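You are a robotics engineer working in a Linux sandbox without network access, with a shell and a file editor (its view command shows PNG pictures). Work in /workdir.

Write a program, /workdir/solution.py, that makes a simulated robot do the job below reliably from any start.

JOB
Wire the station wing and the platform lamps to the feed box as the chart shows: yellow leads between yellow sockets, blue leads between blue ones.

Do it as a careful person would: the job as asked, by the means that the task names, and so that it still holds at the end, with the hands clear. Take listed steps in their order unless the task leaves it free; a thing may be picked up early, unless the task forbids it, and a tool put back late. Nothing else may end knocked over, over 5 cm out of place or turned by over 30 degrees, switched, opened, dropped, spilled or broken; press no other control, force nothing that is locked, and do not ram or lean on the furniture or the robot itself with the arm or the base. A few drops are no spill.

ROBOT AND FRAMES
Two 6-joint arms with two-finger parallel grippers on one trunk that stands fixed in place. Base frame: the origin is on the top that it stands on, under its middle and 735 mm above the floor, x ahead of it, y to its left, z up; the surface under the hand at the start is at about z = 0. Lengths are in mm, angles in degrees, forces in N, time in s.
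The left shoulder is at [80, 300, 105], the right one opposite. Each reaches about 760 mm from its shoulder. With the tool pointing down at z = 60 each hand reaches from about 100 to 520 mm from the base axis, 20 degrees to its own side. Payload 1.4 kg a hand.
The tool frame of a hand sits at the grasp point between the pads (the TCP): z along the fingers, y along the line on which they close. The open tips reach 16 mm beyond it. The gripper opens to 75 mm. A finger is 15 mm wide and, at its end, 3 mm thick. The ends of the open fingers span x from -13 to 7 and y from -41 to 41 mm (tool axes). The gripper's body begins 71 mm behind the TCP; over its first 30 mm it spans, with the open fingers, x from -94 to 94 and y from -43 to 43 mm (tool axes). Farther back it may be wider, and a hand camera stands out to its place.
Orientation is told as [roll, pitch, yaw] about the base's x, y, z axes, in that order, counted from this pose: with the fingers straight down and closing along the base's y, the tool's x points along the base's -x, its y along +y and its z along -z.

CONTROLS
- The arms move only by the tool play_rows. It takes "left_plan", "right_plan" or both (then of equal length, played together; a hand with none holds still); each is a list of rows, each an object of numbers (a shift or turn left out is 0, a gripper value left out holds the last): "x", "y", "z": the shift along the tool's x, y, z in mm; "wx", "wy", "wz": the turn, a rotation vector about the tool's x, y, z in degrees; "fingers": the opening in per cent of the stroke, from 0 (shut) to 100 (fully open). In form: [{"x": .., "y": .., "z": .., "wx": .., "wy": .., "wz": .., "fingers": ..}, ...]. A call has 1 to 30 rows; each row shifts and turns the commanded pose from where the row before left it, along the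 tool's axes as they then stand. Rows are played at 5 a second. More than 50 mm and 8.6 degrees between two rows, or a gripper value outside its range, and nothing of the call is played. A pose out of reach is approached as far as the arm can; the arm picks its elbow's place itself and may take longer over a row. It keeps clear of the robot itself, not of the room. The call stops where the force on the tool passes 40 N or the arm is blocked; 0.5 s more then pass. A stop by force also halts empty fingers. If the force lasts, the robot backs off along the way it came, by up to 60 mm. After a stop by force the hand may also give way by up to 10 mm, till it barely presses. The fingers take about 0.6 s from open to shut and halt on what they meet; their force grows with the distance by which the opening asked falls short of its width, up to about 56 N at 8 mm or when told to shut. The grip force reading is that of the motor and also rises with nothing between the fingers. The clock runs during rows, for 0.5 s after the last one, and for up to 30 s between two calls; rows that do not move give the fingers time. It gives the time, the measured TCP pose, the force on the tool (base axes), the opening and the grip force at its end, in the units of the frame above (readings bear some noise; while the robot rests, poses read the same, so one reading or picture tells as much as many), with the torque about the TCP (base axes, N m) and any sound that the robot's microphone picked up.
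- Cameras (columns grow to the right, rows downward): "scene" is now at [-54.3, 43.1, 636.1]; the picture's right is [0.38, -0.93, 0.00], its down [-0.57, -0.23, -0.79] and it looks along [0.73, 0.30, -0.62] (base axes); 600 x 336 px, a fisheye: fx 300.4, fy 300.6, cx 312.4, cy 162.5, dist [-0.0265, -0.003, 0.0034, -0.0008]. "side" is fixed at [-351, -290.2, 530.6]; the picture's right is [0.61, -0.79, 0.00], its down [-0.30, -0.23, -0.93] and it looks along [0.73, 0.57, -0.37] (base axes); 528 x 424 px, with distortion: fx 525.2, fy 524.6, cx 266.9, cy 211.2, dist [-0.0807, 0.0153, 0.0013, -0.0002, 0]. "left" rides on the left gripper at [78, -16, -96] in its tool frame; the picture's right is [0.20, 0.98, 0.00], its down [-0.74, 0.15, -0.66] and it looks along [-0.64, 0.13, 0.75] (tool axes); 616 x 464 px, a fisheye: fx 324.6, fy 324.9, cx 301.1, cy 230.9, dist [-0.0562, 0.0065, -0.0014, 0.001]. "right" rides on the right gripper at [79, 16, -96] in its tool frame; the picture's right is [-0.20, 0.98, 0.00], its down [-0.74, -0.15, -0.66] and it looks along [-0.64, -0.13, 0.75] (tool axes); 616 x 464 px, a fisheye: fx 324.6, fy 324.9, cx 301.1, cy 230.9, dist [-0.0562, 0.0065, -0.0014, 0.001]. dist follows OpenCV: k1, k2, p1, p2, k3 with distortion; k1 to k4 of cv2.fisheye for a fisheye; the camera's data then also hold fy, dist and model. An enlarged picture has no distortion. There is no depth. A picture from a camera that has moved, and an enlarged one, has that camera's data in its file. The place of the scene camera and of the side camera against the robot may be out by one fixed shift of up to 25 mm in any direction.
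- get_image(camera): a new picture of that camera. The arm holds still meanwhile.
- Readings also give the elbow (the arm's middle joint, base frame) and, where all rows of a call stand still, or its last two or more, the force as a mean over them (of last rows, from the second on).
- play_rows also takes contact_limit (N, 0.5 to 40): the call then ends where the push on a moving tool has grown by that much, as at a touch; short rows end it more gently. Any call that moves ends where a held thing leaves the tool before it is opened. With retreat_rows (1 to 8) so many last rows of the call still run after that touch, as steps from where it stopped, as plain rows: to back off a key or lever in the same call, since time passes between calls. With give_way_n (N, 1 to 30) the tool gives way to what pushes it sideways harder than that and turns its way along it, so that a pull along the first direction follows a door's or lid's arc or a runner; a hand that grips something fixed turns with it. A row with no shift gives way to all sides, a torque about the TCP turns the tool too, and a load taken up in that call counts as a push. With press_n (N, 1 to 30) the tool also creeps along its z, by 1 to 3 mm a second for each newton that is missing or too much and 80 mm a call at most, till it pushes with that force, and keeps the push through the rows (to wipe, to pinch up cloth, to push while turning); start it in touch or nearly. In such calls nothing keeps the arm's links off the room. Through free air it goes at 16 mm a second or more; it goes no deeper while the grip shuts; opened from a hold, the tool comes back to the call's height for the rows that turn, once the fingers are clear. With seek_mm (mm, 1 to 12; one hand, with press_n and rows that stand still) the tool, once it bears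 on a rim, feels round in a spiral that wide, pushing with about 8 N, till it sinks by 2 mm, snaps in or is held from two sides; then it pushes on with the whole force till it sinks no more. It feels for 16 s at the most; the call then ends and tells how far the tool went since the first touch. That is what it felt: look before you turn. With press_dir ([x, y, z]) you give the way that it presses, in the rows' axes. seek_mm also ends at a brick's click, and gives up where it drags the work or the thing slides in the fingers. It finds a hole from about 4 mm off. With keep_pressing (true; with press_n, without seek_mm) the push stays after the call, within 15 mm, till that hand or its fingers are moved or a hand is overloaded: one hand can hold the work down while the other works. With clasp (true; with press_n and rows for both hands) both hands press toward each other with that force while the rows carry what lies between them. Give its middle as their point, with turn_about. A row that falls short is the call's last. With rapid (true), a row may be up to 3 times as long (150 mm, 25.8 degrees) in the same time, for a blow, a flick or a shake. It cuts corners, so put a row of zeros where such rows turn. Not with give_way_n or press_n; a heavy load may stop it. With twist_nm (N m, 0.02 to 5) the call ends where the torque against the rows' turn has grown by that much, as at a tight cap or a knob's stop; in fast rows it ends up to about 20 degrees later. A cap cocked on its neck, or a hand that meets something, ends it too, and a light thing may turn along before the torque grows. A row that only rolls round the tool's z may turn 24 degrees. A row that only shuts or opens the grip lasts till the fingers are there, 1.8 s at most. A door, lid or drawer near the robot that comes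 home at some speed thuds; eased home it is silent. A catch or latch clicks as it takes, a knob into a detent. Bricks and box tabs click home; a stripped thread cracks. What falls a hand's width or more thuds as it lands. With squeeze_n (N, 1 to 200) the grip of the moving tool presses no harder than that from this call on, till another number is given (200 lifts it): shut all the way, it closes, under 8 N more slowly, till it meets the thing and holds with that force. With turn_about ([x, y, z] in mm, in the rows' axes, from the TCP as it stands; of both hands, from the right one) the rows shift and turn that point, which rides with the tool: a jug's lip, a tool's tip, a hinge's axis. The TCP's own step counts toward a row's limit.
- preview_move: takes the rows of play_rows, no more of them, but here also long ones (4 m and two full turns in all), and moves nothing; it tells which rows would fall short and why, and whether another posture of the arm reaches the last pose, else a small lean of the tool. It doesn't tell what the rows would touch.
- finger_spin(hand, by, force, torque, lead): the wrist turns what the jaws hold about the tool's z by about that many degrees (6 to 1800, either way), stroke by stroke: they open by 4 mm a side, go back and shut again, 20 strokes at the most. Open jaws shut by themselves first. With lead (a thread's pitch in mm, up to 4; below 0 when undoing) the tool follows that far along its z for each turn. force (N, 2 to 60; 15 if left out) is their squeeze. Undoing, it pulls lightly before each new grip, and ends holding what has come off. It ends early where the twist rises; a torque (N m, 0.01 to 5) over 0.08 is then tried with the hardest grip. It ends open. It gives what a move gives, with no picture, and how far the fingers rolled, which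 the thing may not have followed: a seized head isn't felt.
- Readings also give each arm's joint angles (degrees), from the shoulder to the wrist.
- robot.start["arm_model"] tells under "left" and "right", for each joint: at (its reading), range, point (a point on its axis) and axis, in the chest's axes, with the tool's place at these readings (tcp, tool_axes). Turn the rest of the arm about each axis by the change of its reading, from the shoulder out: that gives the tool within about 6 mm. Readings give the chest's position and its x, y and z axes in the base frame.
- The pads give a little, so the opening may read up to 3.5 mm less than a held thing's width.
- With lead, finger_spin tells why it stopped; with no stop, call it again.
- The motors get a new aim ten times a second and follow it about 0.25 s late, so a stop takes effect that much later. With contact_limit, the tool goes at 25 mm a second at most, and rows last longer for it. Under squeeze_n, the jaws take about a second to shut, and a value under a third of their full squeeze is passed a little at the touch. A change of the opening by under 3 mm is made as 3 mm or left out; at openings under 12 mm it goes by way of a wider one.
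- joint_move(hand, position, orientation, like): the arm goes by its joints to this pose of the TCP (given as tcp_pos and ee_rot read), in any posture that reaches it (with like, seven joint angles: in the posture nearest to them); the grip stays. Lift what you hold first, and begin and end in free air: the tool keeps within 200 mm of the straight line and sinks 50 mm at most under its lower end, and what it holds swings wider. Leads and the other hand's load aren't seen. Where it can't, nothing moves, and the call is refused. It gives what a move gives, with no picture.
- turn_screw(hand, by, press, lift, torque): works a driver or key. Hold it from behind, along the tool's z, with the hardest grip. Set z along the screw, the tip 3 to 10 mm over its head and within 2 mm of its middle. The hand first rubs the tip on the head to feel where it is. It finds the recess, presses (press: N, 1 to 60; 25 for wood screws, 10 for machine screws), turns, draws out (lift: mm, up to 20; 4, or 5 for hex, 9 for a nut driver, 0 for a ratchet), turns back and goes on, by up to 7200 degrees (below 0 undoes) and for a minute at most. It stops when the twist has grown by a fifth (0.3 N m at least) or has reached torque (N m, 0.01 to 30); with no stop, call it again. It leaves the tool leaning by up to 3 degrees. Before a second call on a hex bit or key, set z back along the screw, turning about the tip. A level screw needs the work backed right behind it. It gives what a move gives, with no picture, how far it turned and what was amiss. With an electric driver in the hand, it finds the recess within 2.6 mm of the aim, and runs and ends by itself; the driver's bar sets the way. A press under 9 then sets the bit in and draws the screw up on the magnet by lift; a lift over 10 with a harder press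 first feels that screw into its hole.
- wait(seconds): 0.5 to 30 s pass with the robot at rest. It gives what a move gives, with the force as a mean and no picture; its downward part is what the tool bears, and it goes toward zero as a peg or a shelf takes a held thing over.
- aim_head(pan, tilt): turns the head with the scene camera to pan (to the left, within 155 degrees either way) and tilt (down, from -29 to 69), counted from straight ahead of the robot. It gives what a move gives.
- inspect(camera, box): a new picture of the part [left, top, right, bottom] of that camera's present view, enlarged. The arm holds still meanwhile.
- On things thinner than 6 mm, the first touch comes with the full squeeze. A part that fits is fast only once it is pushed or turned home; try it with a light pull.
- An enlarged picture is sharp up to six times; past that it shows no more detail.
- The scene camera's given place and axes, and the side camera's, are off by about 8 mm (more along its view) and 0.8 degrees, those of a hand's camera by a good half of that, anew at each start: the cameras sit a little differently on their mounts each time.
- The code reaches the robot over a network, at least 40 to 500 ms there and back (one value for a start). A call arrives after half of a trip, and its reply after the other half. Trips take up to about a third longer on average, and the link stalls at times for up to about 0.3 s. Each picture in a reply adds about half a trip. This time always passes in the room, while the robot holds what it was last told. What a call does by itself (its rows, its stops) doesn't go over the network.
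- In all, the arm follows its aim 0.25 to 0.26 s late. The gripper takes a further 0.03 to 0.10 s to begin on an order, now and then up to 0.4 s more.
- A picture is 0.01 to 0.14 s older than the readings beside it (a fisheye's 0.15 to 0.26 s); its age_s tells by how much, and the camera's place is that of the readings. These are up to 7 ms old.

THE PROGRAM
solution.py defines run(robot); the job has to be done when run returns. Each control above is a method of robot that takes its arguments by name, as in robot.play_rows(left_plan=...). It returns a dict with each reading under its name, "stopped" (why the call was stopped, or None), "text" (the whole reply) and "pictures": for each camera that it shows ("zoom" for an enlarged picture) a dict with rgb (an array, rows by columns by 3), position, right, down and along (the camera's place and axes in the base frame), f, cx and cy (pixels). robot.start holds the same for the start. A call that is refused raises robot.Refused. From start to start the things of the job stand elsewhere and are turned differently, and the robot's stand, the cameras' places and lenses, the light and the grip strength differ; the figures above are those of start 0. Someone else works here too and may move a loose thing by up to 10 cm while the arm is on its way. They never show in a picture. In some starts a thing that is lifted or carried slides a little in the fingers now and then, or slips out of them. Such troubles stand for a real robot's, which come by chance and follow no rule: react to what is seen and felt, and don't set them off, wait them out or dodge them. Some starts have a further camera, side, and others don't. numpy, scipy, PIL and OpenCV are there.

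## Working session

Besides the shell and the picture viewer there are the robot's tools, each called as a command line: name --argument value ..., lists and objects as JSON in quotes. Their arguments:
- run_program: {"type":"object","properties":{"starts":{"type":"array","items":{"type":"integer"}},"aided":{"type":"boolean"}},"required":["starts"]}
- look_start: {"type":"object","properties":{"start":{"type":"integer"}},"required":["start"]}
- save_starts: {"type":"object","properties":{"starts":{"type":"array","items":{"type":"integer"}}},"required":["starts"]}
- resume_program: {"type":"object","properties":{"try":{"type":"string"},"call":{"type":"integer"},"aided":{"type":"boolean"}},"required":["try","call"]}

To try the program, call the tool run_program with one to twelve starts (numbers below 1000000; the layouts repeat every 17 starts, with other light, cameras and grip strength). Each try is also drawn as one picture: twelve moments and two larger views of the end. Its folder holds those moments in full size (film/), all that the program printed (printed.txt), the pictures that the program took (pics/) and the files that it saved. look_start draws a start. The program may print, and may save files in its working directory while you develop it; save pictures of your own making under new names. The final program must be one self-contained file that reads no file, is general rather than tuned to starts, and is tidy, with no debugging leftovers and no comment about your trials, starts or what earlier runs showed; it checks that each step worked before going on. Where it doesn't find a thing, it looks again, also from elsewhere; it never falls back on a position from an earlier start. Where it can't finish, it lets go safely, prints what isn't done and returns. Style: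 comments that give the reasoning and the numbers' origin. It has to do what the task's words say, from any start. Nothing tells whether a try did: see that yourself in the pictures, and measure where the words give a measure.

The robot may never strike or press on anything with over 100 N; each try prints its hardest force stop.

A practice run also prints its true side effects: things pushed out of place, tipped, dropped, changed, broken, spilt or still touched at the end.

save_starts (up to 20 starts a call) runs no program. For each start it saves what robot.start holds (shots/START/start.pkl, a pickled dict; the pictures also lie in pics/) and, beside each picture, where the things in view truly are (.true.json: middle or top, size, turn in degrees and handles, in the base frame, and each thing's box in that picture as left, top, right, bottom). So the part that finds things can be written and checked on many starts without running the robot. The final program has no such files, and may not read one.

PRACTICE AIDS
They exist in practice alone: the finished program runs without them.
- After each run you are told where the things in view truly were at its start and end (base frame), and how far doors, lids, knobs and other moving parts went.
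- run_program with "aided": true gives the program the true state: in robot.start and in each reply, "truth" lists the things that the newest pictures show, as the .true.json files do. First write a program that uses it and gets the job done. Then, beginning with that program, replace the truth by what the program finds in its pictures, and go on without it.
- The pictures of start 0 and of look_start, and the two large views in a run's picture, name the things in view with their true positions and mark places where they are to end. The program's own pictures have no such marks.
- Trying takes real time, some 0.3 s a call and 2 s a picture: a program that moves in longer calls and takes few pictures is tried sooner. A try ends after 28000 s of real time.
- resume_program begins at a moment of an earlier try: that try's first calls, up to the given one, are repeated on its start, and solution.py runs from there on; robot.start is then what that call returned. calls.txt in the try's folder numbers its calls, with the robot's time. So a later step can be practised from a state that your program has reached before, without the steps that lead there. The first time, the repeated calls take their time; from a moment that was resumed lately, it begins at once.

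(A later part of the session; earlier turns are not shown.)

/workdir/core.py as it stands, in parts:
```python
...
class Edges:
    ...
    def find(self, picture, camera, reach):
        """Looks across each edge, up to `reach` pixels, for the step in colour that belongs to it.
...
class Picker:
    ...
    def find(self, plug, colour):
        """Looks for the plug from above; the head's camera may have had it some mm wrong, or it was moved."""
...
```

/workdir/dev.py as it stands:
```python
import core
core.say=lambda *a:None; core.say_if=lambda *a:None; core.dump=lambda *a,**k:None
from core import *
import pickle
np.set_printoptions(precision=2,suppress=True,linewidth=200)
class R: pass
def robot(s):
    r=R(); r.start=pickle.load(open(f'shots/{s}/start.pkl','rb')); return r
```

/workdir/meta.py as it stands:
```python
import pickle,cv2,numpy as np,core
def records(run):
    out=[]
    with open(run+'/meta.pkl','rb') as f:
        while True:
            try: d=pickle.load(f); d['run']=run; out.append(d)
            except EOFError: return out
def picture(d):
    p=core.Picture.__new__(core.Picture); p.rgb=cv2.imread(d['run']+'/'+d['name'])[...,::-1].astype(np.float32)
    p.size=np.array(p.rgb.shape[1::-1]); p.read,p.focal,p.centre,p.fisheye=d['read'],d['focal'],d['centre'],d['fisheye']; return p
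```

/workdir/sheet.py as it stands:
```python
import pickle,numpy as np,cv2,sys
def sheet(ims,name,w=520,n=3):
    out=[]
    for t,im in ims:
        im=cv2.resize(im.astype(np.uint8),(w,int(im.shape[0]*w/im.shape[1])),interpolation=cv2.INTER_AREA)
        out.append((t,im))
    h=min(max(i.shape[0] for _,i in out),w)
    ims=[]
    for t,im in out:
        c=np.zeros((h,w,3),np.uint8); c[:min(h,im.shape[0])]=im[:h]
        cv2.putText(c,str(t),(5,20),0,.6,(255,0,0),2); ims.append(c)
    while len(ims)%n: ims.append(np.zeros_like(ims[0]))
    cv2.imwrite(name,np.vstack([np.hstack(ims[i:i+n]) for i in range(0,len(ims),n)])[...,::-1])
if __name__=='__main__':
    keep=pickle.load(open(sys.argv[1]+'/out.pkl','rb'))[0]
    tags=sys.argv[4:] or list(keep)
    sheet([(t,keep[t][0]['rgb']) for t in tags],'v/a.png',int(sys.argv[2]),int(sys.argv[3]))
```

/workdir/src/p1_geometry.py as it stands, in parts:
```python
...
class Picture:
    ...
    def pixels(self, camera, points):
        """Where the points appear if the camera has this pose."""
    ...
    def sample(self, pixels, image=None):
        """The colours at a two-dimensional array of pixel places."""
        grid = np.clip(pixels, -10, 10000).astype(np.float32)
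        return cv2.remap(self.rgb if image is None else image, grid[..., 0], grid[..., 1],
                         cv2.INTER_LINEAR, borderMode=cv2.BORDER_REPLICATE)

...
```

run_program --starts '[136,137,139,140,143,148]' --aided true

```text
start 136: the program ran to its end; ended at 1547 s after 1247 calls; force stops 1, the hardest at 40 N; side effects: none; picture: runs/039_start136/film.png
truly, at the start (base frame, mm): yellow lead middle [552.0, 424.0, 3.0]; yellow plug middle [402.0, 391.0, 6.0], turned 114.0 degrees; yellow plug middle [415.0, 352.0, 6.0], turned 111.0 degrees; yellow lead middle [331.0, 86.0, 16.0]; yellow plug middle [389.0, 219.0, 6.0], turned 161.0 degrees; yellow plug middle [427.0, 205.0, 6.0], turned 161.0 degrees; blue lead middle [569.0, 482.0, 3.0]; blue plug middle [507.0, 344.0, 6.0], turned 153.0 degrees; blue plug middle [541.0, 328.0, 6.0], turned 159.0 degrees; blue lead middle [248.0, 166.0, 2.0]; blue plug middle [283.0, 316.0, 6.0], turned 159.0 degrees; blue plug middle [321.0, 302.0, 6.0], turned 159.0 degrees; scatter jar middle [543.0, -168.0, 396.0], turned -147.0 degrees; model goods van middle [556.0, -153.0, 527.0], turned 43.0 degrees; wiring chart middle [640.0, 8.0, 133.0], turned -135.0 degrees; scatter jar middle [618.0, -93.0, 396.0], turned -138.0 degrees
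truly, at the end (base frame, mm): yellow lead middle [521.0, 291.0, 44.0]; yellow plug middle [446.0, 147.0, 52.0], turned 88.0 degrees; yellow plug middle [652.0, 354.0, 52.0], turned 57.0 degrees; yellow lead middle [403.0, 143.0, 55.0]; yellow plug middle [556.0, 257.0, 52.0], turned 51.0 degrees; yellow plug middle [349.0, 50.0, 52.0], turned -135.0 degrees; blue lead middle [541.0, 271.0, 53.0]; blue plug middle [421.0, 123.0, 52.0], turned 116.0 degrees; blue plug middle [629.0, 330.0, 52.0], turned 46.0 degrees; blue lead middle [384.0, 138.0, 54.0]; blue plug middle [531.0, 233.0, 59.0], turned -169.0 degrees; blue plug middle [325.0, 26.0, 52.0], turned -139.0 degrees; scatter jar middle [543.0, -168.0, 396.0], turned -147.0 degrees; model goods van middle [556.0, -153.0, 527.0], turned 43.0 degrees; scatter jar middle [618.0, -93.0, 396.0], turned -138.0 degrees
Not plugged in: blue at LAMPS

start 137: the program ran to its end; ended at 2027 s after 1418 calls; force stops 0; side effects: none; picture: runs/039_start137/film.png
truly, at the start (base frame, mm): yellow lead middle [569.0, 508.0, 2.0]; yellow plug middle [450.0, 409.0, 6.0], turned 137.0 degrees; yellow plug middle [480.0, 382.0, 6.0], turned 137.0 degrees; yellow lead middle [291.0, 66.0, 3.0]; yellow plug middle [369.0, 181.0, 6.0], turned 164.0 degrees; yellow plug middle [407.0, 171.0, 6.0], turned 164.0 degrees; blue lead middle [578.0, 371.0, 2.0]; blue plug middle [473.0, 276.0, 6.0], turned 114.0 degrees; blue plug middle [486.0, 241.0, 6.0], turned 122.0 degrees; blue lead middle [258.0, 116.0, 2.0]; blue plug middle [294.0, 266.0, 6.0], turned 159.0 degrees; blue plug middle [331.0, 252.0, 6.0], turned 159.0 degrees; scatter jar middle [543.0, -168.0, 396.0], turned -147.0 degrees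; wiring chart middle [665.0, 34.0, 133.0], turned -135.0 degrees; model goods van middle [556.0, -153.0, 527.0], turned 43.0 degrees; scatter jar middle [618.0, -93.0, 396.0], turned -138.0 degrees
truly, at the end (base frame, mm): yellow lead middle [500.0, 285.0, 47.0]; yellow plug middle [445.0, 147.0, 52.0], turned 86.0 degrees; yellow plug middle [652.0, 354.0, 52.0], turned 49.0 degrees; yellow lead middle [354.0, 136.0, 48.0]; yellow plug middle [471.0, 156.0, 58.0], turned -91.0 degrees; yellow plug middle [349.0, 50.0, 52.0], turned -134.0 degrees; blue lead middle [504.0, 277.0, 37.0]; blue plug middle [421.0, 123.0, 52.0], turned 85.0 degrees; blue plug middle [629.0, 330.0, 52.0], turned 45.0 degrees; blue lead middle [416.0, 142.0, 61.0]; blue plug middle [532.0, 233.0, 52.0], turned 45.0 degrees; blue plug middle [325.0, 26.0, 52.0], turned 15.0 degrees; scatter jar middle [543.0, -168.0, 396.0], turned -147.0 degrees; model goods van middle [556.0, -153.0, 527.0], turned 43.0 degrees; scatter jar middle [618.0, -93.0, 396.0], turned -138.0 degrees
Not plugged in: yellow at LAMPS

start 139: the program crashed; ended at 1046 s after 753 calls; force stops 0; side effects: none; picture: runs/039_start139/film.png
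truly, at the start (base frame, mm): yellow lead middle [492.0, 466.0, 2.0]; yellow plug middle [369.0, 372.0, 6.0], turned 135.0 degrees; yellow plug middle [397.0, 344.0, 6.0], turned 135.0 degrees; yellow lead middle [262.0, 58.0, 2.0]; yellow plug middle [349.0, 172.0, 6.0], turned 156.0 degrees; yellow plug middle [385.0, 156.0, 6.0], turned 156.0 degrees; blue lead middle [562.0, 360.0, 2.0]; blue plug middle [437.0, 292.0, 6.0], turned 105.0 degrees; blue plug middle [447.0, 253.0, 6.0], turned 105.0 degrees; blue lead middle [224.0, 166.0, 2.0]; blue plug middle [287.0, 307.0, 6.0], turned 148.0 degrees; blue plug middle [321.0, 287.0, 6.0], turned 148.0 degrees; scatter jar middle [543.0, -168.0, 396.0], turned -147.0 degrees; wiring chart middle [622.0, 1.0, 133.0], turned -135.0 degrees; model goods van middle [556.0, -153.0, 527.0], turned 43.0 degrees; scatter jar middle [618.0, -93.0, 396.0], turned -138.0 degrees
truly, at the end (base frame, mm): yellow lead middle [559.0, 320.0, 38.0]; yellow plug middle [447.0, 151.0, 49.0], turned 95.0 degrees; yellow plug middle [653.0, 354.0, 52.0], turned 54.0 degrees; yellow lead middle [284.0, 11.0, 32.0]; yellow plug middle [349.0, 172.0, 6.0], turned 157.0 degrees; yellow plug middle [349.0, 50.0, 52.0], turned -134.0 degrees; blue lead middle [582.0, 363.0, 29.0]; blue plug middle [419.0, 276.0, 6.0], turned 73.0 degrees; blue plug middle [629.0, 330.0, 52.0], turned 44.0 degrees; blue lead middle [247.0, 82.0, 28.0]; blue plug middle [287.0, 303.0, 6.0], turned 171.0 degrees; blue plug middle [324.0, 26.0, 52.0], turned -135.0 degrees; wiring chart middle [622.0, 1.0, 133.0], turned -135.0 degrees; scatter jar middle [543.0, -168.0, 396.0], turned -147.0 degrees; model goods van middle [556.0, -153.0, 527.0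], turned 43.0 degrees; scatter jar middle [618.0, -93.0, 396.0], turned -138.0 degrees
Traceback (most recent call last):
  File "solution.py", line 1880, in run
    job.work()
    ~~~~~~~~^^
  File "solution.py", line 1870, in work
    step()
    ~~~~^^
  File "solution.py", line 1843, in seat
    end.lost = not end.done
                   ^^^^^^^^
  File "solution.py", line 1632, in done
    return self.stands and self.depth > HOME
                           ^^^^^^^^^^^^^^^^^
TypeError: '>' not supported between instances of 'NoneType' and 'float'

start 140: the program crashed; ended at 717 s after 491 calls; force stops 0; side effects: none; picture: runs/039_start140/film.png
truly, at the start (base frame, mm): yellow lead middle [261.0, 655.0, 2.0]; yellow plug middle [225.0, 504.0, 6.0], turned 174.0 degrees; yellow plug middle [265.0, 500.0, 6.0], turned 174.0 degrees; yellow lead middle [347.0, 164.0, 2.0]; yellow plug middle [333.0, 308.0, 6.0], turned -163.0 degrees; yellow plug middle [372.0, 319.0, 6.0], turned -163.0 degrees; blue lead middle [350.0, 573.0, 2.0]; blue plug middle [339.0, 439.0, 6.0], turned 149.0 degrees; blue plug middle [352.0, 418.0, 6.0], turned 142.0 degrees; blue lead middle [205.0, 195.0, 2.0]; blue plug middle [198.0, 349.0, 6.0], turned 175.0 degrees; blue plug middle [237.0, 346.0, 6.0], turned 175.0 degrees
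truly, at the end (base frame, mm): yellow lead middle [381.0, 530.0, 39.0]; yellow plug middle [422.0, 330.0, 50.0], turned 149.0 degrees; yellow plug middle [411.0, 612.0, 52.0], turned 58.0 degrees; yellow lead middle [365.0, 129.0, 29.0]; yellow plug middle [333.0, 308.0, 6.0], turned -163.0 degrees; yellow plug middle [411.0, 182.0, 52.0], turned -89.0 degrees; blue lead middle [359.0, 616.0, 17.0]; blue plug middle [339.0, 438.0, 6.0], turned 151.0 degrees; blue plug middle [411.0, 578.0, 52.0], turned 82.0 degrees; blue lead middle [310.0, 148.0, 26.0]; blue plug middle [199.0, 346.0, 6.0], turned -151.0 degrees; blue plug middle [411.0, 148.0, 52.0], turned -91.0 degrees; wiring chart middle [636.0, 390.0, 133.0], turned -91.0 degrees; scatter jar middle [703.0, 271.0, 396.0], turned -93.0 degrees; scatter jar middle [703.0, 377.0, 396.0], turned -84.0 degrees
Traceback (most recent call last):
  File "solution.py", line 1880, in run
    job.work()
    ~~~~~~~~^^
  File "solution.py", line 1870, in work
    step()
    ~~~~^^
  File "solution.py", line 1843, in seat
    end.lost = not end.done
                   ^^^^^^^^
  File "solution.py", line 1632, in done
    return self.stands and self.depth > HOME
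                           ^^^^^^^^^^^^^^^^^
TypeError: '>' not supported between instances of 'NoneType' and 'float'

start 143: the program ran to its end; ended at 1048 s after 810 calls; force stops 0; side effects: none; picture: runs/039_start143/film.png
truly, at the start (base frame, mm): yellow lead middle [250.0, 306.0, 2.0]; yellow plug middle [179.0, 169.0, 6.0], turned 160.0 degrees; yellow plug middle [216.0, 156.0, 6.0], turned 160.0 degrees; yellow lead middle [338.0, -89.0, 2.0]; yellow plug middle [299.0, 50.0, 6.0], turned -153.0 degrees; yellow plug middle [335.0, 69.0, 6.0], turned -153.0 degrees; blue lead middle [341.0, 318.0, 2.0]; blue plug middle [287.0, 173.0, 6.0], turned 167.0 degrees; blue plug middle [326.0, 164.0, 6.0], turned 167.0 degrees; blue lead middle [128.0, -75.0, 2.0]; blue plug middle [197.0, 63.0, 6.0], turned 146.0 degrees; blue plug middle [230.0, 40.0, 6.0], turned 146.0 degrees; wiring chart middle [635.0, 29.0, 133.0], turned -90.0 degrees; scatter jar middle [703.0, 265.0, 396.0], turned -102.0 degrees; scatter jar middle [703.0, 371.0, 396.0], turned -93.0 degrees; scatter jar middle [703.0, 159.0, 396.0], turned -75.0 degrees
truly, at the end (base frame, mm): yellow lead middle [397.0, 187.0, 62.0]; yellow plug middle [411.0, 19.0, 52.0], turned 91.0 degrees; yellow plug middle [411.0, 312.0, 52.0], turned 93.0 degrees; yellow lead middle [383.0, -21.0, 58.0]; yellow plug middle [411.0, 175.0, 52.0], turned -131.0 degrees; yellow plug middle [411.0, -118.0, 52.0], turned -147.0 degrees; blue lead middle [394.0, 173.0, 64.0]; blue plug middle [413.0, -15.0, 61.0], turned 116.0 degrees; blue plug middle [411.0, 278.0, 52.0], turned 92.0 degrees; blue lead middle [365.0, -29.0, 47.0]; blue plug middle [411.0, 141.0, 52.0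], turned -131.0 degrees; blue plug middle [411.0, -152.0, 52.0], turned -98.0 degrees; scatter jar middle [703.0, -135.0, 396.0], turned -102.0 degrees
Not plugged in: blue at WING

start 148: the program ran to its end; ended at 1675 s after 1133 calls; force stops 0; side effects: none; picture: runs/039_start148/film.png
truly, at the start (base frame, mm): yellow lead middle [148.0, 565.0, 2.0]; yellow plug middle [185.0, 415.0, 6.0], turned -158.0 degrees; yellow plug middle [222.0, 430.0, 6.0], turned -158.0 degrees; yellow lead middle [280.0, 206.0, 3.0]; yellow plug middle [313.0, 348.0, 6.0], turned 167.0 degrees; yellow plug middle [348.0, 351.0, 6.0], turned 164.0 degrees; blue lead middle [326.0, 648.0, 2.0]; blue plug middle [294.0, 497.0, 6.0], turned 175.0 degrees; blue plug middle [333.0, 493.0, 6.0], turned 175.0 degrees; blue lead middle [282.0, 183.0, 3.0]; blue plug middle [209.0, 321.0, 6.0], turned -166.0 degrees; blue plug middle [249.0, 332.0, 6.0], turned -162.0 degrees
truly, at the end (base frame, mm): yellow lead middle [376.0, 495.0, 46.0]; yellow plug middle [411.0, 319.0, 52.0], turned 130.0 degrees; yellow plug middle [411.0, 612.0, 52.0], turned 91.0 degrees; yellow lead middle [400.0, 311.0, 61.0]; yellow plug middle [411.0, 475.0, 52.0], turned -90.0 degrees; yellow plug middle [411.0, 182.0, 52.0], turned -90.0 degrees; blue lead middle [379.0, 479.0, 50.0]; blue plug middle [411.0, 285.0, 52.0], turned 131.0 degrees; blue plug middle [411.0, 578.0, 52.0], turned 91.0 degrees; blue lead middle [316.0, 323.0, 29.0]; blue plug middle [411.0, 441.0, 52.0], turned 89.0 degrees; blue plug middle [327.0, 185.0, 6.0], turned 125.0 degrees; model goods van middle [702.0, 323.0, 527.0], turned 90.0 degrees; model goods van middle [702.0, 185.0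, 527.0], turned 88.0 degrees; model goods van middle [702.0, 461.0, 527.0], turned 92.0 degrees
Not plugged in: blue at PLATFORM
```

```bash
cd /workdir; cat > fl.py <<'EOF'
import sys
for d in sys.argv[1:]:
    print('==',d); out=''
    for l in open(d+'/log.txt'):
        s=l.strip()
        if s.startswith('PLUG fetch'): out+='\n  F '+s[11:]
        elif s.startswith('PLUG'): p=s.split(); out+='\n'+p[1][0]+p[2][0]+' '+s[s.index('['):s.index(']')+1].replace('.','').replace('  ',' ')
        elif s.startswith('FETCH'): out+=' '+s[6:].replace('array','').replace('.','')
        elif s.startswith('NOTE dropped'): out+=' DROP'
        elif s.startswith('TRUTH') and len(s)>9 and out[-60:].find('DROP')>=0 or s.startswith('TRUTH') and out.split('\n')[-1].startswith('  F'): out+=' T'+s[6:].replace('.0','').replace("'",'').replace(', ',',')
        elif s.startswith('grip') and out.split('\n')[-1].startswith('  F'): out+=' '+s
        elif s.startswith('TROUBLE') and 'test' not in s: out+=' !'+s[8:48]
        elif s.startswith(('INSERTED','SEAT','STOPPED','FINAL')): out+=' '+s[:90 if s[0]=='F' else 22]
    print(out)
EOF
python3 fl.py runs/039_start{136,137,143,148} | cut -c1-210
```

```text
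== runs/039_start136

bS [-61 136  6] INSERTED True 13.8 121
yP [-53 -36  5] INSERTED True 13.9 204
yS [-166  64  6] INSERTED True 14.2 290
bP [-197 -43  5] INSERTED True 13.8 348
yW [-202  72  6] INSERTED True 13.9 426
bW [-64 101  6] !the plug is not in the fingers
bW [-62 100  6] INSERTED True 14.4 558
bL [-231 -61  6] DROP T[(b,[-10,49,63])] SEAT 60.95 7 26 0 STOPPED stopped in row SEATED False 7 646.8 SEAT 60.95 7 26 0 SEATED False 7 689.0
yL [-105 -62  5] DROP T[(y,[1,85,49]),(b,[-9,50,59])]
  F yellow LAMPS False 739.2 383 1531 330 (([11, 98, 57]), 0, 40) grip 11.4 T[(b,[-10,50,59])]
yL [-140 -17  6] !the plug does not sit well in the finger
yL [-114 -31  6] !the plug does not sit well in the finger
yL [-112 -50  6] !the plug does not sit well in the finger
yL [-111 -69  6] !the plug does not sit well in the finger
yL [-128 -93  6] !the plug does not sit well in the finger
yL [-124 -116  6] !the plug does not sit well in the finger
yL [-147 -111  6] DROP T[(y,[-1,70,56]),(b,[-10,50,59])]
  F yellow LAMPS False 1199.9 225 1688 650 (([10, 19, 96]), 60, 40) grip 3.9 T[(b,[-11,49,59])]
yL [-143 -25  5]
yL [-267 -21  6] DROP T[(y,[-9,89,47]),(b,[-11,49,59])]
  F yellow LAMPS False 1367.7 192 1710 1060 (([ 7, 97, 57]), -20, 40) grip 12.0 T[(b,[-11,49,59])]
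yL [-141 -38  6] !the plug does not sit well in the finger
yL [-148 -77  5] INSERTED True 14.6 152 FINAL [('Sb', 13.8), ('Wb', 14.4), ('Lb', 7.0), ('Pb', 13.8), ('Sy', 14.2), ('Wy', 13.9), 
== runs/039_start137

yP [-43 -75  6]
bS [-38 36  6]
yP [-54 -74  5] !the plug has slid in the fingers
bS [-53 36  6] DROP T[(b,[-18,193,50])]
  F blue STATION WING False 290.1 264 910 570 (([ 11, 191,  57]), 20, 40) grip 10.0 T[]
yS [-143 131  6] INSERTED True 14.0 435
bS [-158  62  6] INSERTED True 14.0 524
bP [-156 -68  5] DROP T[(b,[2,-141,23])]
  F blue PLATFORM False 609.0 446 652 240 (([   1, -201,   56]), 0, 0) grip 1.0 T[]
bP [-117 -126  6] INSERTED True 13.3 745
yP [-147 -35  5] !the plug does not sit well in the finger
yP [-191  1  5] INSERTED True 14.6 898
yW [-180 117  6] INSERTED True 14.1 101
bW [-71 51  6] !the plug does not sit well in the finger
bW [-89 -21  5] INSERTED True 13.8 117
bL [-203 -80  5] INSERTED True 13.9 124
yL [-69 -65  5] DROP T[(y,[44,86,30])]
  F yellow LAMPS False 1326.3 241 1722 770 (([29, 25, 96]), 0, 20) grip 2.7 T[]
yL [-111 -28  5] !the plug is not clearly seen
yL [-98 -29  5] DROP T[(y,[27,82,28])]
  F yellow LAMPS False 1473.9 246 1656 1160 (([-42, -43,  71]), 0, 40) grip 2.4 T[(y,[3,-27,63])]
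  F yellow LAMPS False 1529.8 195 1610 690 (([-35,  53,  57]), -40, 40) grip 0.9 T[(y,[2,-29,59])]
  F yellow LAMPS False 1587.2 322 1423 940 (([-72, 134,  25]), 60, 20) grip 2.9 T[(y,[2,-29,59])]
  F yellow LAMPS False 1644.8 466 1435 840 (([-92, 120,  71]), 40, 20) grip 2.6 STOPPED stopped in row T[(y,[1,-28,59])]
  F yellow LAMPS False 1703.3 477 1383 940 (([-118,   99,   61]), 160, 0) grip 2.7 T[(y,[2,-28,59])] T[(y,[2,-28,59])] T[(y,[2,-28,59])] T[(y,[2,-28,59])]
yL [32 4 14] !the plug is not clearly seen
yL [ 12 -25 46] !the plug is not clearly seen
yL [ 12 -25 46] !the plug is not clearly seen
yL [31 4 14] !the plug is not clearly seen FINAL [('Sb', 14.0), ('Wb', 13.8), ('Lb', 13.9), ('Pb', 13.3), ('Sy', 14.0), ('Wy', 14.1),
== runs/039_start143

yP [-75 -15  5] DROP
bS [-85 86  6] DROP T[(b,[7,124,15])]
  F blue STATION WING False 186.7 200 339 810 (([ 20, 150,  25]), 60, 40) grip 4.3 T[]
yP [ -53 -166  6] INSERTED True 14.0 333
bS [-163  32  6] INSERTED True 14.1 426
bP [-183 -42  6] INSERTED True 13.8 497
yS [-194  78  6] INSERTED True 14.2 563
bL [-210 -20  5] INSERTED True 13.5 657
yL [-112 -33  6] !the plug does not sit well in the finger
yL [-88  6  5] INSERTED True 13.7 813
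yW [-230  93  6] INSERTED True 14.0 884
bW [-104  48  5] DROP T[(b,[-1,-106,63])] SEAT -94.95 7 26 0 SEATED False 7 981.1 SEAT -94.95 7 26 0 SEATED False 7 1026.0 FINAL [('Sb', 14.1), ('Wb', 7.0), ('Lb', 13.5), ('Pb', 13.8), ('Sy', 14.2), ('Wy', 14.0
== runs/039_start148

yP [-64 -32  6] INSERTED True 13.1 107
bS [-78 115  6] INSERTED True 14.1 205
bP [-162 -50  5] DROP T[(b,[-35,-179,19])]
bP [ -28 -173  6] !the plug is not clearly seen
bP [ -28 -173  6] !the plug is not clearly seen
yS [-190  52  5] INSERTED True 14.0 393
bP [ -28 -173  6] !the plug is not clearly seen
  F blue PLATFORM False 427.1 351 868 140 (([ -16, -269,   35]), -120, 0) grip 0.6 T[]
bP [-122 -196  6]
bP [-110 -118  6] !the plug has slid in the fingers
yW [-222  40  6] INSERTED True 13.8 660
bW [-125 116  6] INSERTED True 13.8 755
bP [-108 -115  6]
bL [-224 -45  5] !the fingers do not come to rest beside t
bL [-224 -45  5] !the plug is not clearly seen
yL [-90 -58  5] INSERTED True 13.7 998
bP [-148 -19  6] !the plug does not sit well in the finger
bL [-227 -44  5] !the plug does not sit well in the finger
bL [-188  92  5] INSERTED True 13.8 122
bP [-73 41  6] DROP T[(b,[8,-214,47])]
  F blue PLATFORM False 1323.2 406 777 270 (([ -25, -233,   56]), -140, 0) grip 11.0 T[(b,[9,-215,47])]
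  F blue PLATFORM False 1387.0 390 791 710 (([ -36, -108,   56]), -60, 0) grip 2.9 T[]
bP [-118 -123  6]
bP [-111 -161  6] !the plug does not sit well in the finger
bP [ -84 -173  5] !the plug does not sit well in the finger FINAL [('Sb', 14.1), ('Wb', 13.8), ('Lb', 13.8), ('Pb', 0.0), ('Sy', 14.0), ('Wy', 13.8), 
```

```bash
cd /workdir && cat > pv4.py <<'EOF'
import sys,re
for d in sys.argv[1:]:
    L=[l.strip() for l in open(d+'/log.txt') if not l.startswith(('    ~','  survey','    option'))]
    for i,l in enumerate(L):
        if l.startswith('REGRIP'):
            j=next(k for k in range(i,len(L)) if L[k].startswith(('SOCKET','TROUBLE')))
            p=next(L[k] for k in range(i,0,-1) if L[k].startswith('PLUG')); h0=next(L[k] for k in range(i,0,-1) if L[k].startswith('held'))
            bad=L[j].startswith('TROUBLE'); h=[x for x in L[i:j] if x.startswith('held')]; ids=[x.split()[1] for x in L[i:j] if x.startswith('#')]
            f=lambda s:re.sub(r'\s+',' ',s.replace('. ',' ').replace('.]',']').replace('[ ','['))
            pv=[x for x in L[i:j] if x.startswith('pivoted')]
            print('BAD' if bad else 'ok ',d[-3:],ids,p.split()[1][0]+p.split()[2][0],re.search(r'\((.*?),',p).group(1),f(l[10:]),'|',f(h0[5:-4]),'>',f(h[0][5:-4]) if h else '', '|',f(pv[0].split(']')[1].split('[')[0]) if pv else '')
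EOF
python3 pv4.py runs/039_start* | sort -s -k1,1 | cut -c1-170
```

```text
BAD 136 ['152'] yL 15 [-110 -40 6] -81 | [ 1 -20 0] [1.2 -0.1 1.8] 0.89 11.4 > [31 -9 3] [1.7 -0.1 2.6] 0.86 10.2 |  0.9 12.3 
BAD 136 ['160'] yL 34.0 [-110 -60 6] -71 | [32 -10 3] [0.8 -0 2 ] 0.87 10.2 > [28 -8 2] [0.4 -0.1 3.1] 0.82 10.2 |  -0.3 10.8 
BAD 136 ['167'] yL 34.0 [-110 -80 6] -73 | [26 -9 2] [-0.1 -0 4.3] 0.83 10.5 > [31 -10 3] [-0.6 -0 3.2] 0.87 10.2 |  -0.4 10.8 
BAD 136 ['174'] yL 34.0 [-130 -100 6] -82 | [29 -13 3] [1.5 -0.1 3.5] 0.87 10.2 > [27 -8 2] [1.1 -0.2 2.1] 0.84 10.5 |  -0.5 10.8 
BAD 136 ['181'] yL 34.0 [-130 -120 6] -81 | [28 -4 1] [6 -0.2 1.8] 0.92 10.2 > [27 -7 2] [5.6 -0.1 2.2] 0.88 10.2 |  -0.3 10.8 
BAD 136 ['188'] yL 34.0 [-150 -120 6] -74 | [28 -11 3] [1.4 -0 3.3] 0.81 10.2 > [27 -10 2] [1.2 0 2.7] 0.84 10.5 |  -0.6 10.8 
BAD 136 ['234'] yL 15 [-150 -80 6] -96 | [14 -19 2] [0.5 -0 2.6] 0.88 11.1 > [10 -8 1] [-0.1 -0 2.4] 0.84 11.4 |  1.2 10.8 
BAD 137 ['119'] yP 15 [-190 0 6] 159 | [ 1 -19 0] [1 -0.5 0.9] 0.88 11.2 > [1 -7 0] [0.9 -0.5 1.8] 0.89 11.6 |  1.4 12.2 
BAD 137 ['166'] bW 5 [-90 -20 6] -79 | [-0 -30 -0] [3.4 -0.4 3.5] 0.79 11.2 > [2 1 0] [6.3 -0.4 1.1] 0.93 11.2 |  0.8 12.2 
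BAD 139 ['24'] bS -5 [-190 0 6] 160 | [-0 -39 -0] [0.7 -0.5 3.3] 0.82 11.2 > [ 1 -11 0] [2.6 -0.6 2.7] 0.84 11.5 |  1.0 12.2 
BAD 139 ['46'] yS 15 [-290 120 6] 179 | [-1 -20 0] [1.9 -0.1 0.6] 0.9 11.2 > [-0 0 -2] [7 -0.4 -0.8] 0.9 11.2 |  2.0 12.0 
BAD 139 ['69'] bS 15 [-250 -20 6] -170 | [ 1 -20 0] [1 0 1.3] 0.76 11.5 > [-2 -8 0] [0.5 -0 2.3] 0.87 11.5 |  1.6 12.0 
BAD 140 ['12'] bS -25 [-150 20 6] -118 | [ 4 -60 1] [2 -2.6 1.3] 0.59 11.3 > [-2 -11 -1] [0.5 -2.7 2.2] 0.6 11.7 |  2.3 12.2 
BAD 143 ['127'] yL 15 [-90 0 6] 68 | [ 1 -20 0] [2.7 -0.9 -0.4] 0.89 11.3 > [0 -2 -1] [5.9 -1.1 -0.1] 0.91 11.3 |  0.9 11.9 
BAD 148 ['170'] bP 15 [-110 -20 6] -49 | [26 -19 4] [1.2 -0.5 -0.1] 0.79 10.2 > [31 -7 2] [-0.5 -0.4 2.7] 0.82 10.2 |  -2.7 10.9 
BAD 148 ['177'] bL 34.0 [-190 80 6] 140 | [-3 -13 1] [10 -0.1 1.3] 0.85 11.8 > [ 2 -10 2] [10.7 -0.1 0.7] 0.93 11.7 |  0.5 11.8 
BAD 148 ['231'] bP 34.0 [-90 -180 6] 36 | [28 -10 2] [2.7 -0.5 1.8] 0.69 10.2 > [31 -6 2] [2.6 -0.5 2.1] 0.73 10.2 |  0.3 10.9 
BAD 148 ['237'] bP 34.0 [-90 -200 6] 36 | [30 -8 2] [0.5 -0.4 1.1] 0.7 10.1 > [25 -6 1] [0.2 -0.6 2.1] 0.72 10.6 |  -0.2 10.9 
ok  136 ['7'] bS -15 [-230 20 6] -66 | [-1 -48 -0] [2.6 -0.8 -2.1] 0.74 11.1 > [-0 0 1] [4.1 -0.8 -3.2] 0.92 11.4 |  0.6 12.3 
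ok  136 ['31'] yP -15 [-150 -40 6] 125 | [ 0 -48 0] [1.9 -0.6 -2.7] 0.79 11.1 > [1 -1 0] [0.9 -0.6 -1.5] 0.86 11.7 |  2.4 12.3 
ok  136 ['50'] yS 15 [-110 20 6] -62 | [ 0 -20 0] [2 -0.1 -0.3] 0.88 11.4 > [-1 1 2] [2.2 0 -3.9] 0.92 11.4 |  0.5 12.3 
ok  136 ['81'] yW 15 [-150 40 6] -58 | [ 0 -20 0] [2.3 -0.2 2.1] 0.92 11.4 > [-1 1 0] [2.5 -0.1 -0.4] 0.93 11.4 |  -0.1 12.3 
ok  136 ['100'] bW -25 [-210 120 6] 168 | [29 -61 18] [5 -0.1 -1.8] 0.66 9.9 > [30 -5 1] [3.2 -0.2 -1.9] 0.74 9.9 |  -0.4 10.8 
ok  136 ['215'] yL 15 [-230 0 6] 112 | [29 -18 5] [-1.4 -0 1.1] 0.76 10.2 > [29 3 -1] [-2.7 -0 1.6] 0.81 10.2 |  -1.0 10.8 
ok  137 ['17'] yP -25 [-170 0 6] 141 | [ 0 -59 0] [0.6 -0.7 -1.6] 0.75 11.2 > [0 -6 -0] [-1.2 -0.7 0.2] 0.81 11.7 |  1.6 12.2 
ok  137 ['25'] bS -25 [-110 -20 6] -74 | [ 3 -60 2] [2.1 -0.8 1.4] 0.71 11.2 > [4 -0 0] [1 -0.7 1 ] 0.91 11.4 |  1.3 12.2 
ok  137 ['45'] yS 5 [-210 40 6] -68 | [-0 -29 0] [0.5 -0.4 2.8] 0.87 11.2 > [-0 2 0] [1.1 -0.4 0.5] 0.94 11.6 |  0.2 12.2 
ok  137 ['64'] bS 15 [-210 60 6] -180 | [ 0 -19 0] [-1.2 -0.4 1.2] 0.8 11.4 > [1 -6 0] [-0.3 -0.4 1.3] 0.9 11.4 |  2.2 12.2 
ok  137 ['82'] bP 15 [-210 -20 6] 141 | [ 0 -19 0] [-0.7 -0.5 2 ] 0.83 11.4 > [-0 3 0] [0.2 -0.5 0 ] 0.93 11.6 |  1.5 12.2 
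ok  137 ['143'] yW 5 [-110 80 6] -55 | [ 1 -30 1] [0.8 -0.5 2.1] 0.83 11.2 > [-0 1 0] [2.6 -0.5 -2.9] 0.92 10.5 |  0.8 12.2 
ok  137 ['173'] bW 15 [-110 -60 6] -90 | [-0 -20 -0] [1.6 -0.4 3.4] 0.85 11.4 > [0 2 0] [0.4 -0.4 1.1] 0.9 11.6 |  0.9 12.2 
ok  137 ['207'] yL 5 [-110 -40 6] 111 | [-0 -29 -0] [-1.8 -0.4 1.5] 0.85 11.4 > [-1 2 -0] [-2.1 -0.4 1.2] 0.88 11.6 |  0.5 12.2 
ok  139 ['6'] yP -25 [-150 -80 6] 110 | [ 0 -58 0] [-0.9 -0.2 0.1] 0.75 11.2 > [-1 4 0] [-4.2 -0.4 1 ] 0.92 11.8 |  1.1 12.5 
ok  139 ['123'] yW 15 [-170 20 6] -56 | [ 0 -20 1] [0.8 0 2.5] 0.91 11.5 > [1 -1 0] [1 0 1] 0.93 11.5 |  1.3 12.5 
ok  139 ['149'] yW 15 [-210 120 6] 166 | [ 0 -15 0] [1.3 -0.1 -0.2] 0.83 11.2 > [48 1 -0] [1.3 0.1 -2.4] 0.88 10.8 |  0.2 12.0 
ok  140 ['19'] yP -25 [-130 -60 6] 111 | [ 3 -54 -0] [-1.6 0.6 8.2] 0.42 11.3 > [-0 3 -1] [-2.4 -1.5 0.7] 0.79 12.0 |  1.6 12.4 
ok  140 ['52'] yS 15 [-150 80 6] -96 | [-0 -19 -1] [0.1 -1.1 2.5] 0.79 11.5 > [-0 1 -1] [-0.8 -1.1 0.6] 0.84 11.7 |  1.5 12.2 
ok  140 ['91'] yW 15 [-230 120 6] -150 | [-0 -20 -1] [1.3 -0.9 1.4] 0.73 11.5 > [1 1 -1] [0.8 -0.9 0.8] 0.83 11.5 |  1.3 12.2 
ok  143 ['8'] yP 5 [-170 -120 6] -162 | [ 0 -30 -0] [0.8 -1.7 1.2] 0.86 11.3 > [-1 -0 0] [1.7 -1.7 -2 ] 0.91 11.6 |  0.6 12.4 
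ok  143 ['16'] bS 15 [-90 60 6] -93 | [-1 -19 -0] [-0 -1.3 0.6] 0.86 11.6 > [-1 3 -0] [-1.6 -1.3 -0.9] 0.83 11.9 |  0.6 12.2 
ok  143 ['37'] yP -15 [-170 -140 6] -146 | [29 -45 11] [-0.8 -0.8 0 ] 0.62 10.0 > [-2 1 -0] [-3.4 -1 0.1] 0.88 11.9 |  -0.5 10.8 
ok  143 ['53'] bS 15 [-90 40 6] -101 | [ 0 -18 -0] [-0.8 -1 1.7] 0.78 11.6 > [-0 2 -0] [-0.4 -1.1 -1.6] 0.86 11.6 |  0.8 12.2 
ok  143 ['104'] bL 15 [-170 20 6] 75 | [ 2 -20 -0] [1.1 -0.9 1.4] 0.86 11.3 > [1 -0 -1] [2.4 -0.9 0.6] 0.87 11.6 |  1.1 12.4 
ok  143 ['133'] yL 15 [-150 40 6] 86 | [ 1 -19 -0] [-1.1 -0.9 0.4] 0.86 11.3 > [1 2 -1] [1.2 -1 -0.7] 0.9 11.6 |  1.9 12.4 
ok  148 ['22'] bS 15 [-170 100 6] -105 | [ 1 -19 0] [-0.9 -0.5 1.5] 0.9 11.8 > [0 1 0] [-2.4 -0.5 1 ] 0.88 11.8 |  2.2 12.2 
ok  148 ['109'] bW 15 [-150 80 6] -106 | [-0 -19 -0] [2.4 -0.4 2.7] 0.84 11.8 > [0 1 -0] [0.9 -0.4 1 ] 0.87 11.8 |  1.4 12.2 
ok  148 ['150'] yL -15 [-90 20 6] 93 | [ 1 -49 0] [-2 -0.3 -0.9] 0.85 11.8 > [-0 3 -0] [-4.1 -0.4 1.1] 0.9 11.8 |  -0.4 12.5 
ok  148 ['183'] bL 34.0 [-230 120 6] 147 | [-4 -9 -0] [-0.5 -0.4 1 ] 0.84 11.8 > [-1 -4 -0] [-1 -0.4 1.5] 0.88 11.8 |  -0.4 12.2 
ok  148 ['198'] bP 15 [-130 -20 6] -99 | [-3 -17 -0] [4 -0.5 4.6] 0.88 11.8 > [46 -5 2] [4.8 -0.4 1.9] 0.92 11.4 |  0.6 12.2 
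```

```bash
cd /workdir && python3 pv4.py runs/031_start* > /tmp/p31; python3 pv4.py runs/035_start* > /tmp/p35; for f in /tmp/p31 /tmp/p35; do grep -c "^ok" $f; grep BAD $f | cut -c1-150; done; echo; awk '{print}' /tmp/p31 | python3 -c "
import sys,re
R=[]
for l in sys.stdin:
    m=re.search(r'\] (-?\d+) \|.*> \[(\S+) (\S+) (\S+)\] \[(\S+) (\S+) (\S+)',l)
    if m: R.append((abs(int(m[1])),int(m[3]),float(m[5])))
print(sorted(R))" | cut -c1-1200; grep -A14 "REGRIP at \[-190.    0.    6.\] 160" runs/039_start139/log.txt | cut -c1-150
```

```text
65
BAD 136 ['7'] bS -15 [-130 -60 6] -66 | [-1 -48 -0] [5.1 -0.9 -0.6] 0.78 11.1 > [-1 1 1] [5.7 -0.9 -3.8] 0.93 11.4 |  -0.5 12.3 
BAD 137 ['54'] bS -15 [-130 0 6] -78 | [-0 -49 -0] [3.5 -0.7 3.4] 0.76 11.2 > [4 2 1] [6.8 -0.7 -1.1] 0.91 11.2 |  0.4 12.1 
BAD 139 ['79'] bW 15 [-90 -40 6] -74 | [ 0 -20 0] [0.9 0.3 -0.3] 0.81 11.2 > [19 0 -3] [1.9 -0.1 -6.1] 0.67 9.0 |  1.2 12.0 
BAD 139 [] bW 15 [-90 -60 6] -75 | [-1 -20 0] [3 0.3 0.2] 0.86 11.2 >  |  1.1 12.0 
BAD 140 ['11'] bS -25 [-150 20 6] -118 | [ 4 -60 1] [3.7 -2.7 1.5] 0.59 11.3 > [-4 -12 -1] [1.1 -2.7 3.1] 0.68 11.5 |  0.1 12.4 
BAD 144 [] yS 5 [-190 60 6] -60 | [28 -29 7] [1.6 -0.5 -0.8] 0.75 9.9 >  |  0.6 11.0 
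BAD 144 [] yW 5 [-250 160 6] 176 | [ 0 -30 -0] [2.7 -0.4 1.9] 0.83 11.2 >  |  2.3 11.9 
BAD 144 [] bW 15 [-90 20 6] -68 | [-1 -20 0] [2.6 -0.2 -1 ] 0.84 11.2 >  |  1.0 10.3 
BAD 145 ['38'] bS -5 [-90 -40 6] -87 | [-0 -39 0] [1.6 -0.7 3 ] 0.83 11.4 > [30 -6 2] [0.9 -0.8 1.6] 0.78 10.1 |  0.7 12.5 
BAD 145 ['73'] bS 15 [-90 -60 6] -90 | [-1 -20 0] [2.4 -0.4 1.8] 0.86 11.4 > [26 -8 2] [0.5 -0.4 0.8] 0.74 10.6 |  0.9 12.2 
BAD 145 ['80'] bS 34.0 [-110 -80 6] -88 | [31 -7 2] [-1.8 -1.4 -7.4] 0.73 10.1 > [30 -7 2] [-4.7 -0.9 -1.4] 0.69 10.1 |  -0.5 10.9 
BAD 145 ['117'] bW -25 [-90 20 6] -68 | [-4 -59 -2] [4.1 -0.4 2 ] 0.73 11.4 > [-1 1 -0] [5.9 -0.3 -1.5] 0.94 11.4 |  -1.7 12.3 
BAD 147 ['80'] yW 5 [-110 80 6] -53 | [-0 -29 -0] [1.8 -0.6 4.1] 0.8 11.4 > [-3 -8 -0] [3.5 -0.5 2 ] 0.89 11.4 |  0.2 12.3 
BAD 148 ['17'] bS 15 [-170 100 6] -105 | [-0 -19 0] [2.9 -0.5 -0.2] 0.89 11.8 > [1 -7 -2] [-0.2 -0.7 -2.2] 0.8 11.8 |  1.2 12.2 
BAD 148 ['86'] bL 34.0 [-130 -20 6] 85 | [0 -0 -0] [6.3 -0.2 0 ] 0.89 11.8 > [-0 2 0] [5.8 -0.1 0.1] 0.91 11.8 |  0.7 12.0 
BAD 149 ['47'] yP -15 [-190 -80 6] 127 | [ 1 -49 1] [2.2 -0.7 2.2] 0.84 11.2 > [0 -7 0] [1.9 -0.7 1.5] 0.87 11.4 |  0.8 12.2 
BAD 151 ['92'] yW 5 [-290 140 6] 175 | [ 0 -29 -0] [1.4 -0.7 1.5] 0.76 11.4 > [-3 1 2] [6.7 -0.1 -2.6] 0.81 11.1 |  -0.5 12.3 
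41
BAD 136 ['163'] bW 15 [-190 -20 6] 167 | [ 0 -16 0] [-1 0.1 1.8] 0.87 11.4 > [ 2 -11 0] [-6.3 0.1 2 ] 0.9 11.7 |  0.4 12.3 
BAD 136 ['170'] bW 34.0 [-190 0 6] 140 | [ 5 -10 1] [-0.2 0.2 1.3] 0.82 11.4 > [ 9 -10 1] [-1.6 0.3 2.5] 0.81 11.4 |  0.4 12.3 
BAD 136 [] bW -5 [-130 40 6] 153 | [28 -38 10] [-0 0 1.1] 0.75 9.9 >  |  32.7 10.8 
BAD 136 ['221'] bW 15 [-170 40 6] 139 | [30 -22 7] [1.5 0.1 3.8] 0.79 9.9 > [-2 -10 -0] [1 0.1 1.1] 0.84 11.4 |  0.7 10.8 
BAD 137 ['159'] yW 15 [-90 -200 6] -92 | [33 -18 5] [-0.7 -0.5 1.9] 0.78 10.4 > [2 3 -0] [-6.1 -0.4 1.3] 0.88 11.7 |  2.2 10.9 
BAD 137 [] yW 5 [-110 -240 6] -109 | [-0 -28 -0] [-1 -0.4 3.2] 0.85 11.4 >  |  2.7 12.2 
BAD 140 ['12'] bS -25 [-150 20 6] -118 | [ 3 -59 1] [1 -2.6 -1 ] 0.58 11.3 > [3 -2 -2] [-2.9 -1.7 5.8] 0.52 11.7 |  1.2 12.4 
BAD 140 ['48'] bS 5 [-190 60 6] -153 | [ 0 -30 -0] [-2.6 -1.3 2.6] 0.66 11.5 > [-2 -10 -1] [-2.5 -1.3 2.4] 0.63 11.7 |  1.5 12.4 
BAD 140 ['161'] bW 15 [-170 20 6] -170 | [-9 -11 -2] [4.1 0.5 6.8] 0.61 11.0 > [32 -8 1] [1.5 -1.1 3 ] 0.62 10.1 |  -2.3 10.8 
BAD 143 ['181'] bW -25 [-170 -80 6] -135 | [25 -47 12] [-0.4 -1.2 -2.3] 0.79 10.0 > [1 0 -0] [-6.8 -1 0.9] 0.94 11.9 |  0.4 10.8 
BAD 148 ['102'] bL 34.0 [-130 -40 6] 75 | [1 -1 -0] [7.4 -0.2 0.2] 0.86 11.8 > [-1 3 2] [7.8 0.1 -0.6] 0.94 11.8 |  0.3 12.0 

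[(47, 2, 1.0), (48, 1, 2.5), (52, 0, 0.6), (53, -8, 3.5), (53, 1, 1.4), (54, 1, 2.4), (57, 1, 0.6), (59, 0, 3.4), (60, -5, 2.7), (60, 1, 4.5), (61, -2, 0.8), (64, -1, 1.8), (66, 1, 5.7), (67, 1, 2.3), (68, 1, 2.2), (68, 1, 5.9), (70, -2, 4.0), (71, 1, 0.2), (71, 1, 4.3), (73, 0, 0.7), (73, 1, 0.2), (74, 0, 1.9), (78, 1, 2.8), (78, 2, 6.8), (79, 0, 2.3), (80, 0, 2.3), (82, 1, -1.5), (85, 0, -1.9), (85, 1, 0.0), (85, 2, 5.8), (85, 3, 1.0), (86, 3, -1.1), (87, -6, 0.9), (87, 3, 0.1), (88, -7, -4.7), (88, 1, 0.5), (90, -8, 0.5), (93, 1, 0.3), (94, 3, -3.4), (95, 3, 1.6), (96, 0, -0.6), (96, 0, 0.7), (97, 1, -0.5), (98, 2, 0.2), (100, 1, 0.0), (100, 1, 3.9), (100, 3, -0.8), (102, -2, -0.1), (102, 0, 1.2), (102, 2, 2.8), (103, 2, -0.4), (105, -7, -0.2), (106, 0, -1.2), (109, -3, 2.1), (110, 2, 0.5), (111, 1, -0.4), (112, -4, -3.9), (112, 1, -1.1), (113, 2, -0.3), (116, 1, -1.2), (118, -12, 1.1), (120, -4, -1.0), (121, -1, -1.2), (122, 2, 0.7), (125, -3, 3.4), (125, 2, 2.9), (126, 0, 2.6), (127, -7, 1.9), (131, 1, -0.8), (140, -2, 0.9), (168, -3, 5.4), (170, 1, 4.9), (172, 1, 2.8), (175, 1, 6.7), (176, 0, 5.0), (176, 1, 2.4), (179, -2, 2.5), (180, 1, 0.8)]
  REGRIP at [-190.    0.    6.] 160
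    ~ 156.5 15 [  5.  15. 105.  60.  85. -58.] [ 0.2 -1.7  0.8 -0.8 -1.  -1.4] 
    ~ 158.3 6 [ -0.  12. 114.  53.  85. -64.] [-0.5 -1.5  0.8 -1.  -1.  -1.2] 
    ~ 160.2 6 [ -0.  12. 114.  53.  85. -64.] [ 0.4  1.1  0.8 -1.3  1.   1.1] 
    ~ 161.9 5 [ -0.  14. 114.  53.  85. -64.] [ 0.4  2.3  0.8 -1.1  0.9  0.8] 
  down 0.5307828035036506 [-2.2, -0.6, 8.7]
    ~ 166.5 15 [ 15.  38.  93.  76. 116. -43.] [ 0.2  1.7 -0.7  0.6  0.8  1.1] 
  pivoted [ 0.66  0.83 -0.46  1.6   1.18] 1.0 12.2 [-3.0, 0.6, 2.1]
    ~ 168.1 5 [ 16.  38.  93.  76. 116. -43.] [ 0.2  2.  -0.8  0.7  0.7  0.9] 
    ~ 169.2 2 [ 15.  38.  93.  76. 116. -43.] [ 0.  0. -0.  0. -0.  0.] 
    ~ 172.3 5 [ 15.  39.  93.  76. 116. -43.] [ 0.   1.7 -0.1  0.  -0.1 -0. ] 
  grip 11.5 173.3
    ~ 175.0 5 [ 15.  36.  93.  76. 116. -43.] [ 0.1 -1.7 -0.1  0.2 -0.1  0.1] 
    ~ 176.7 5 [ 15.  32.  92.  81. 117. -44.] [-0.5 -1.8 -1.5  1.6  1.1 -0.8] 
  held [  1. -11.   0.] [ 2.6 -0.6  2.7] 0.84 11.5 new
```

```bash
cd /workdir && cat > pv5.py <<'EOF'
import sys
from dev import *
import meta
from sheet import sheet
# pv5.py W run:id ... : survey before, last lying, held at id, survey after
ims=[]
def rect(r,c):
    p=meta.picture(r); g=np.stack(np.meshgrid(np.arange(c[1]+170,c[1]-170,-1.),np.arange(40,-300,-1.)),-1)[...,::-1]
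    return p.sample(p.pixels(r['camera'],np.concatenate([g,np.full(g.shape[:2]+(1,),5.)],-1))).clip(0,255)
for a in sys.argv[2:]:
    d,n=a.split(':'); R=[r for r in meta.records('runs/'+d) if r['tag']!='state']; i=next(i for i,r in enumerate(R) if int(r['name'][1:4])==int(n))
    b=[x for x in R[:i] if x['tag']=='survey'][-1]; ly=[x for x in R[:i] if x['tag']=='lying'][-1]; af=next(x for x in R[i:] if x['tag']=='survey'); c=ly['guesses'][0][:3,3]
    ims+=[(a[-7:],rect(b,c)),('held',meta.picture(R[i]).rgb),('after',rect(af,c))]
sheet(ims,'v/a.png',int(sys.argv[1]),6)
EOF
python3 pv5.py 300 039_start136:160 039_start136:181 039_start137:119 039_start139:24 039_start139:69 039_start148:231 039_start140:12 039_start139:46
```

```text
(no output)
```

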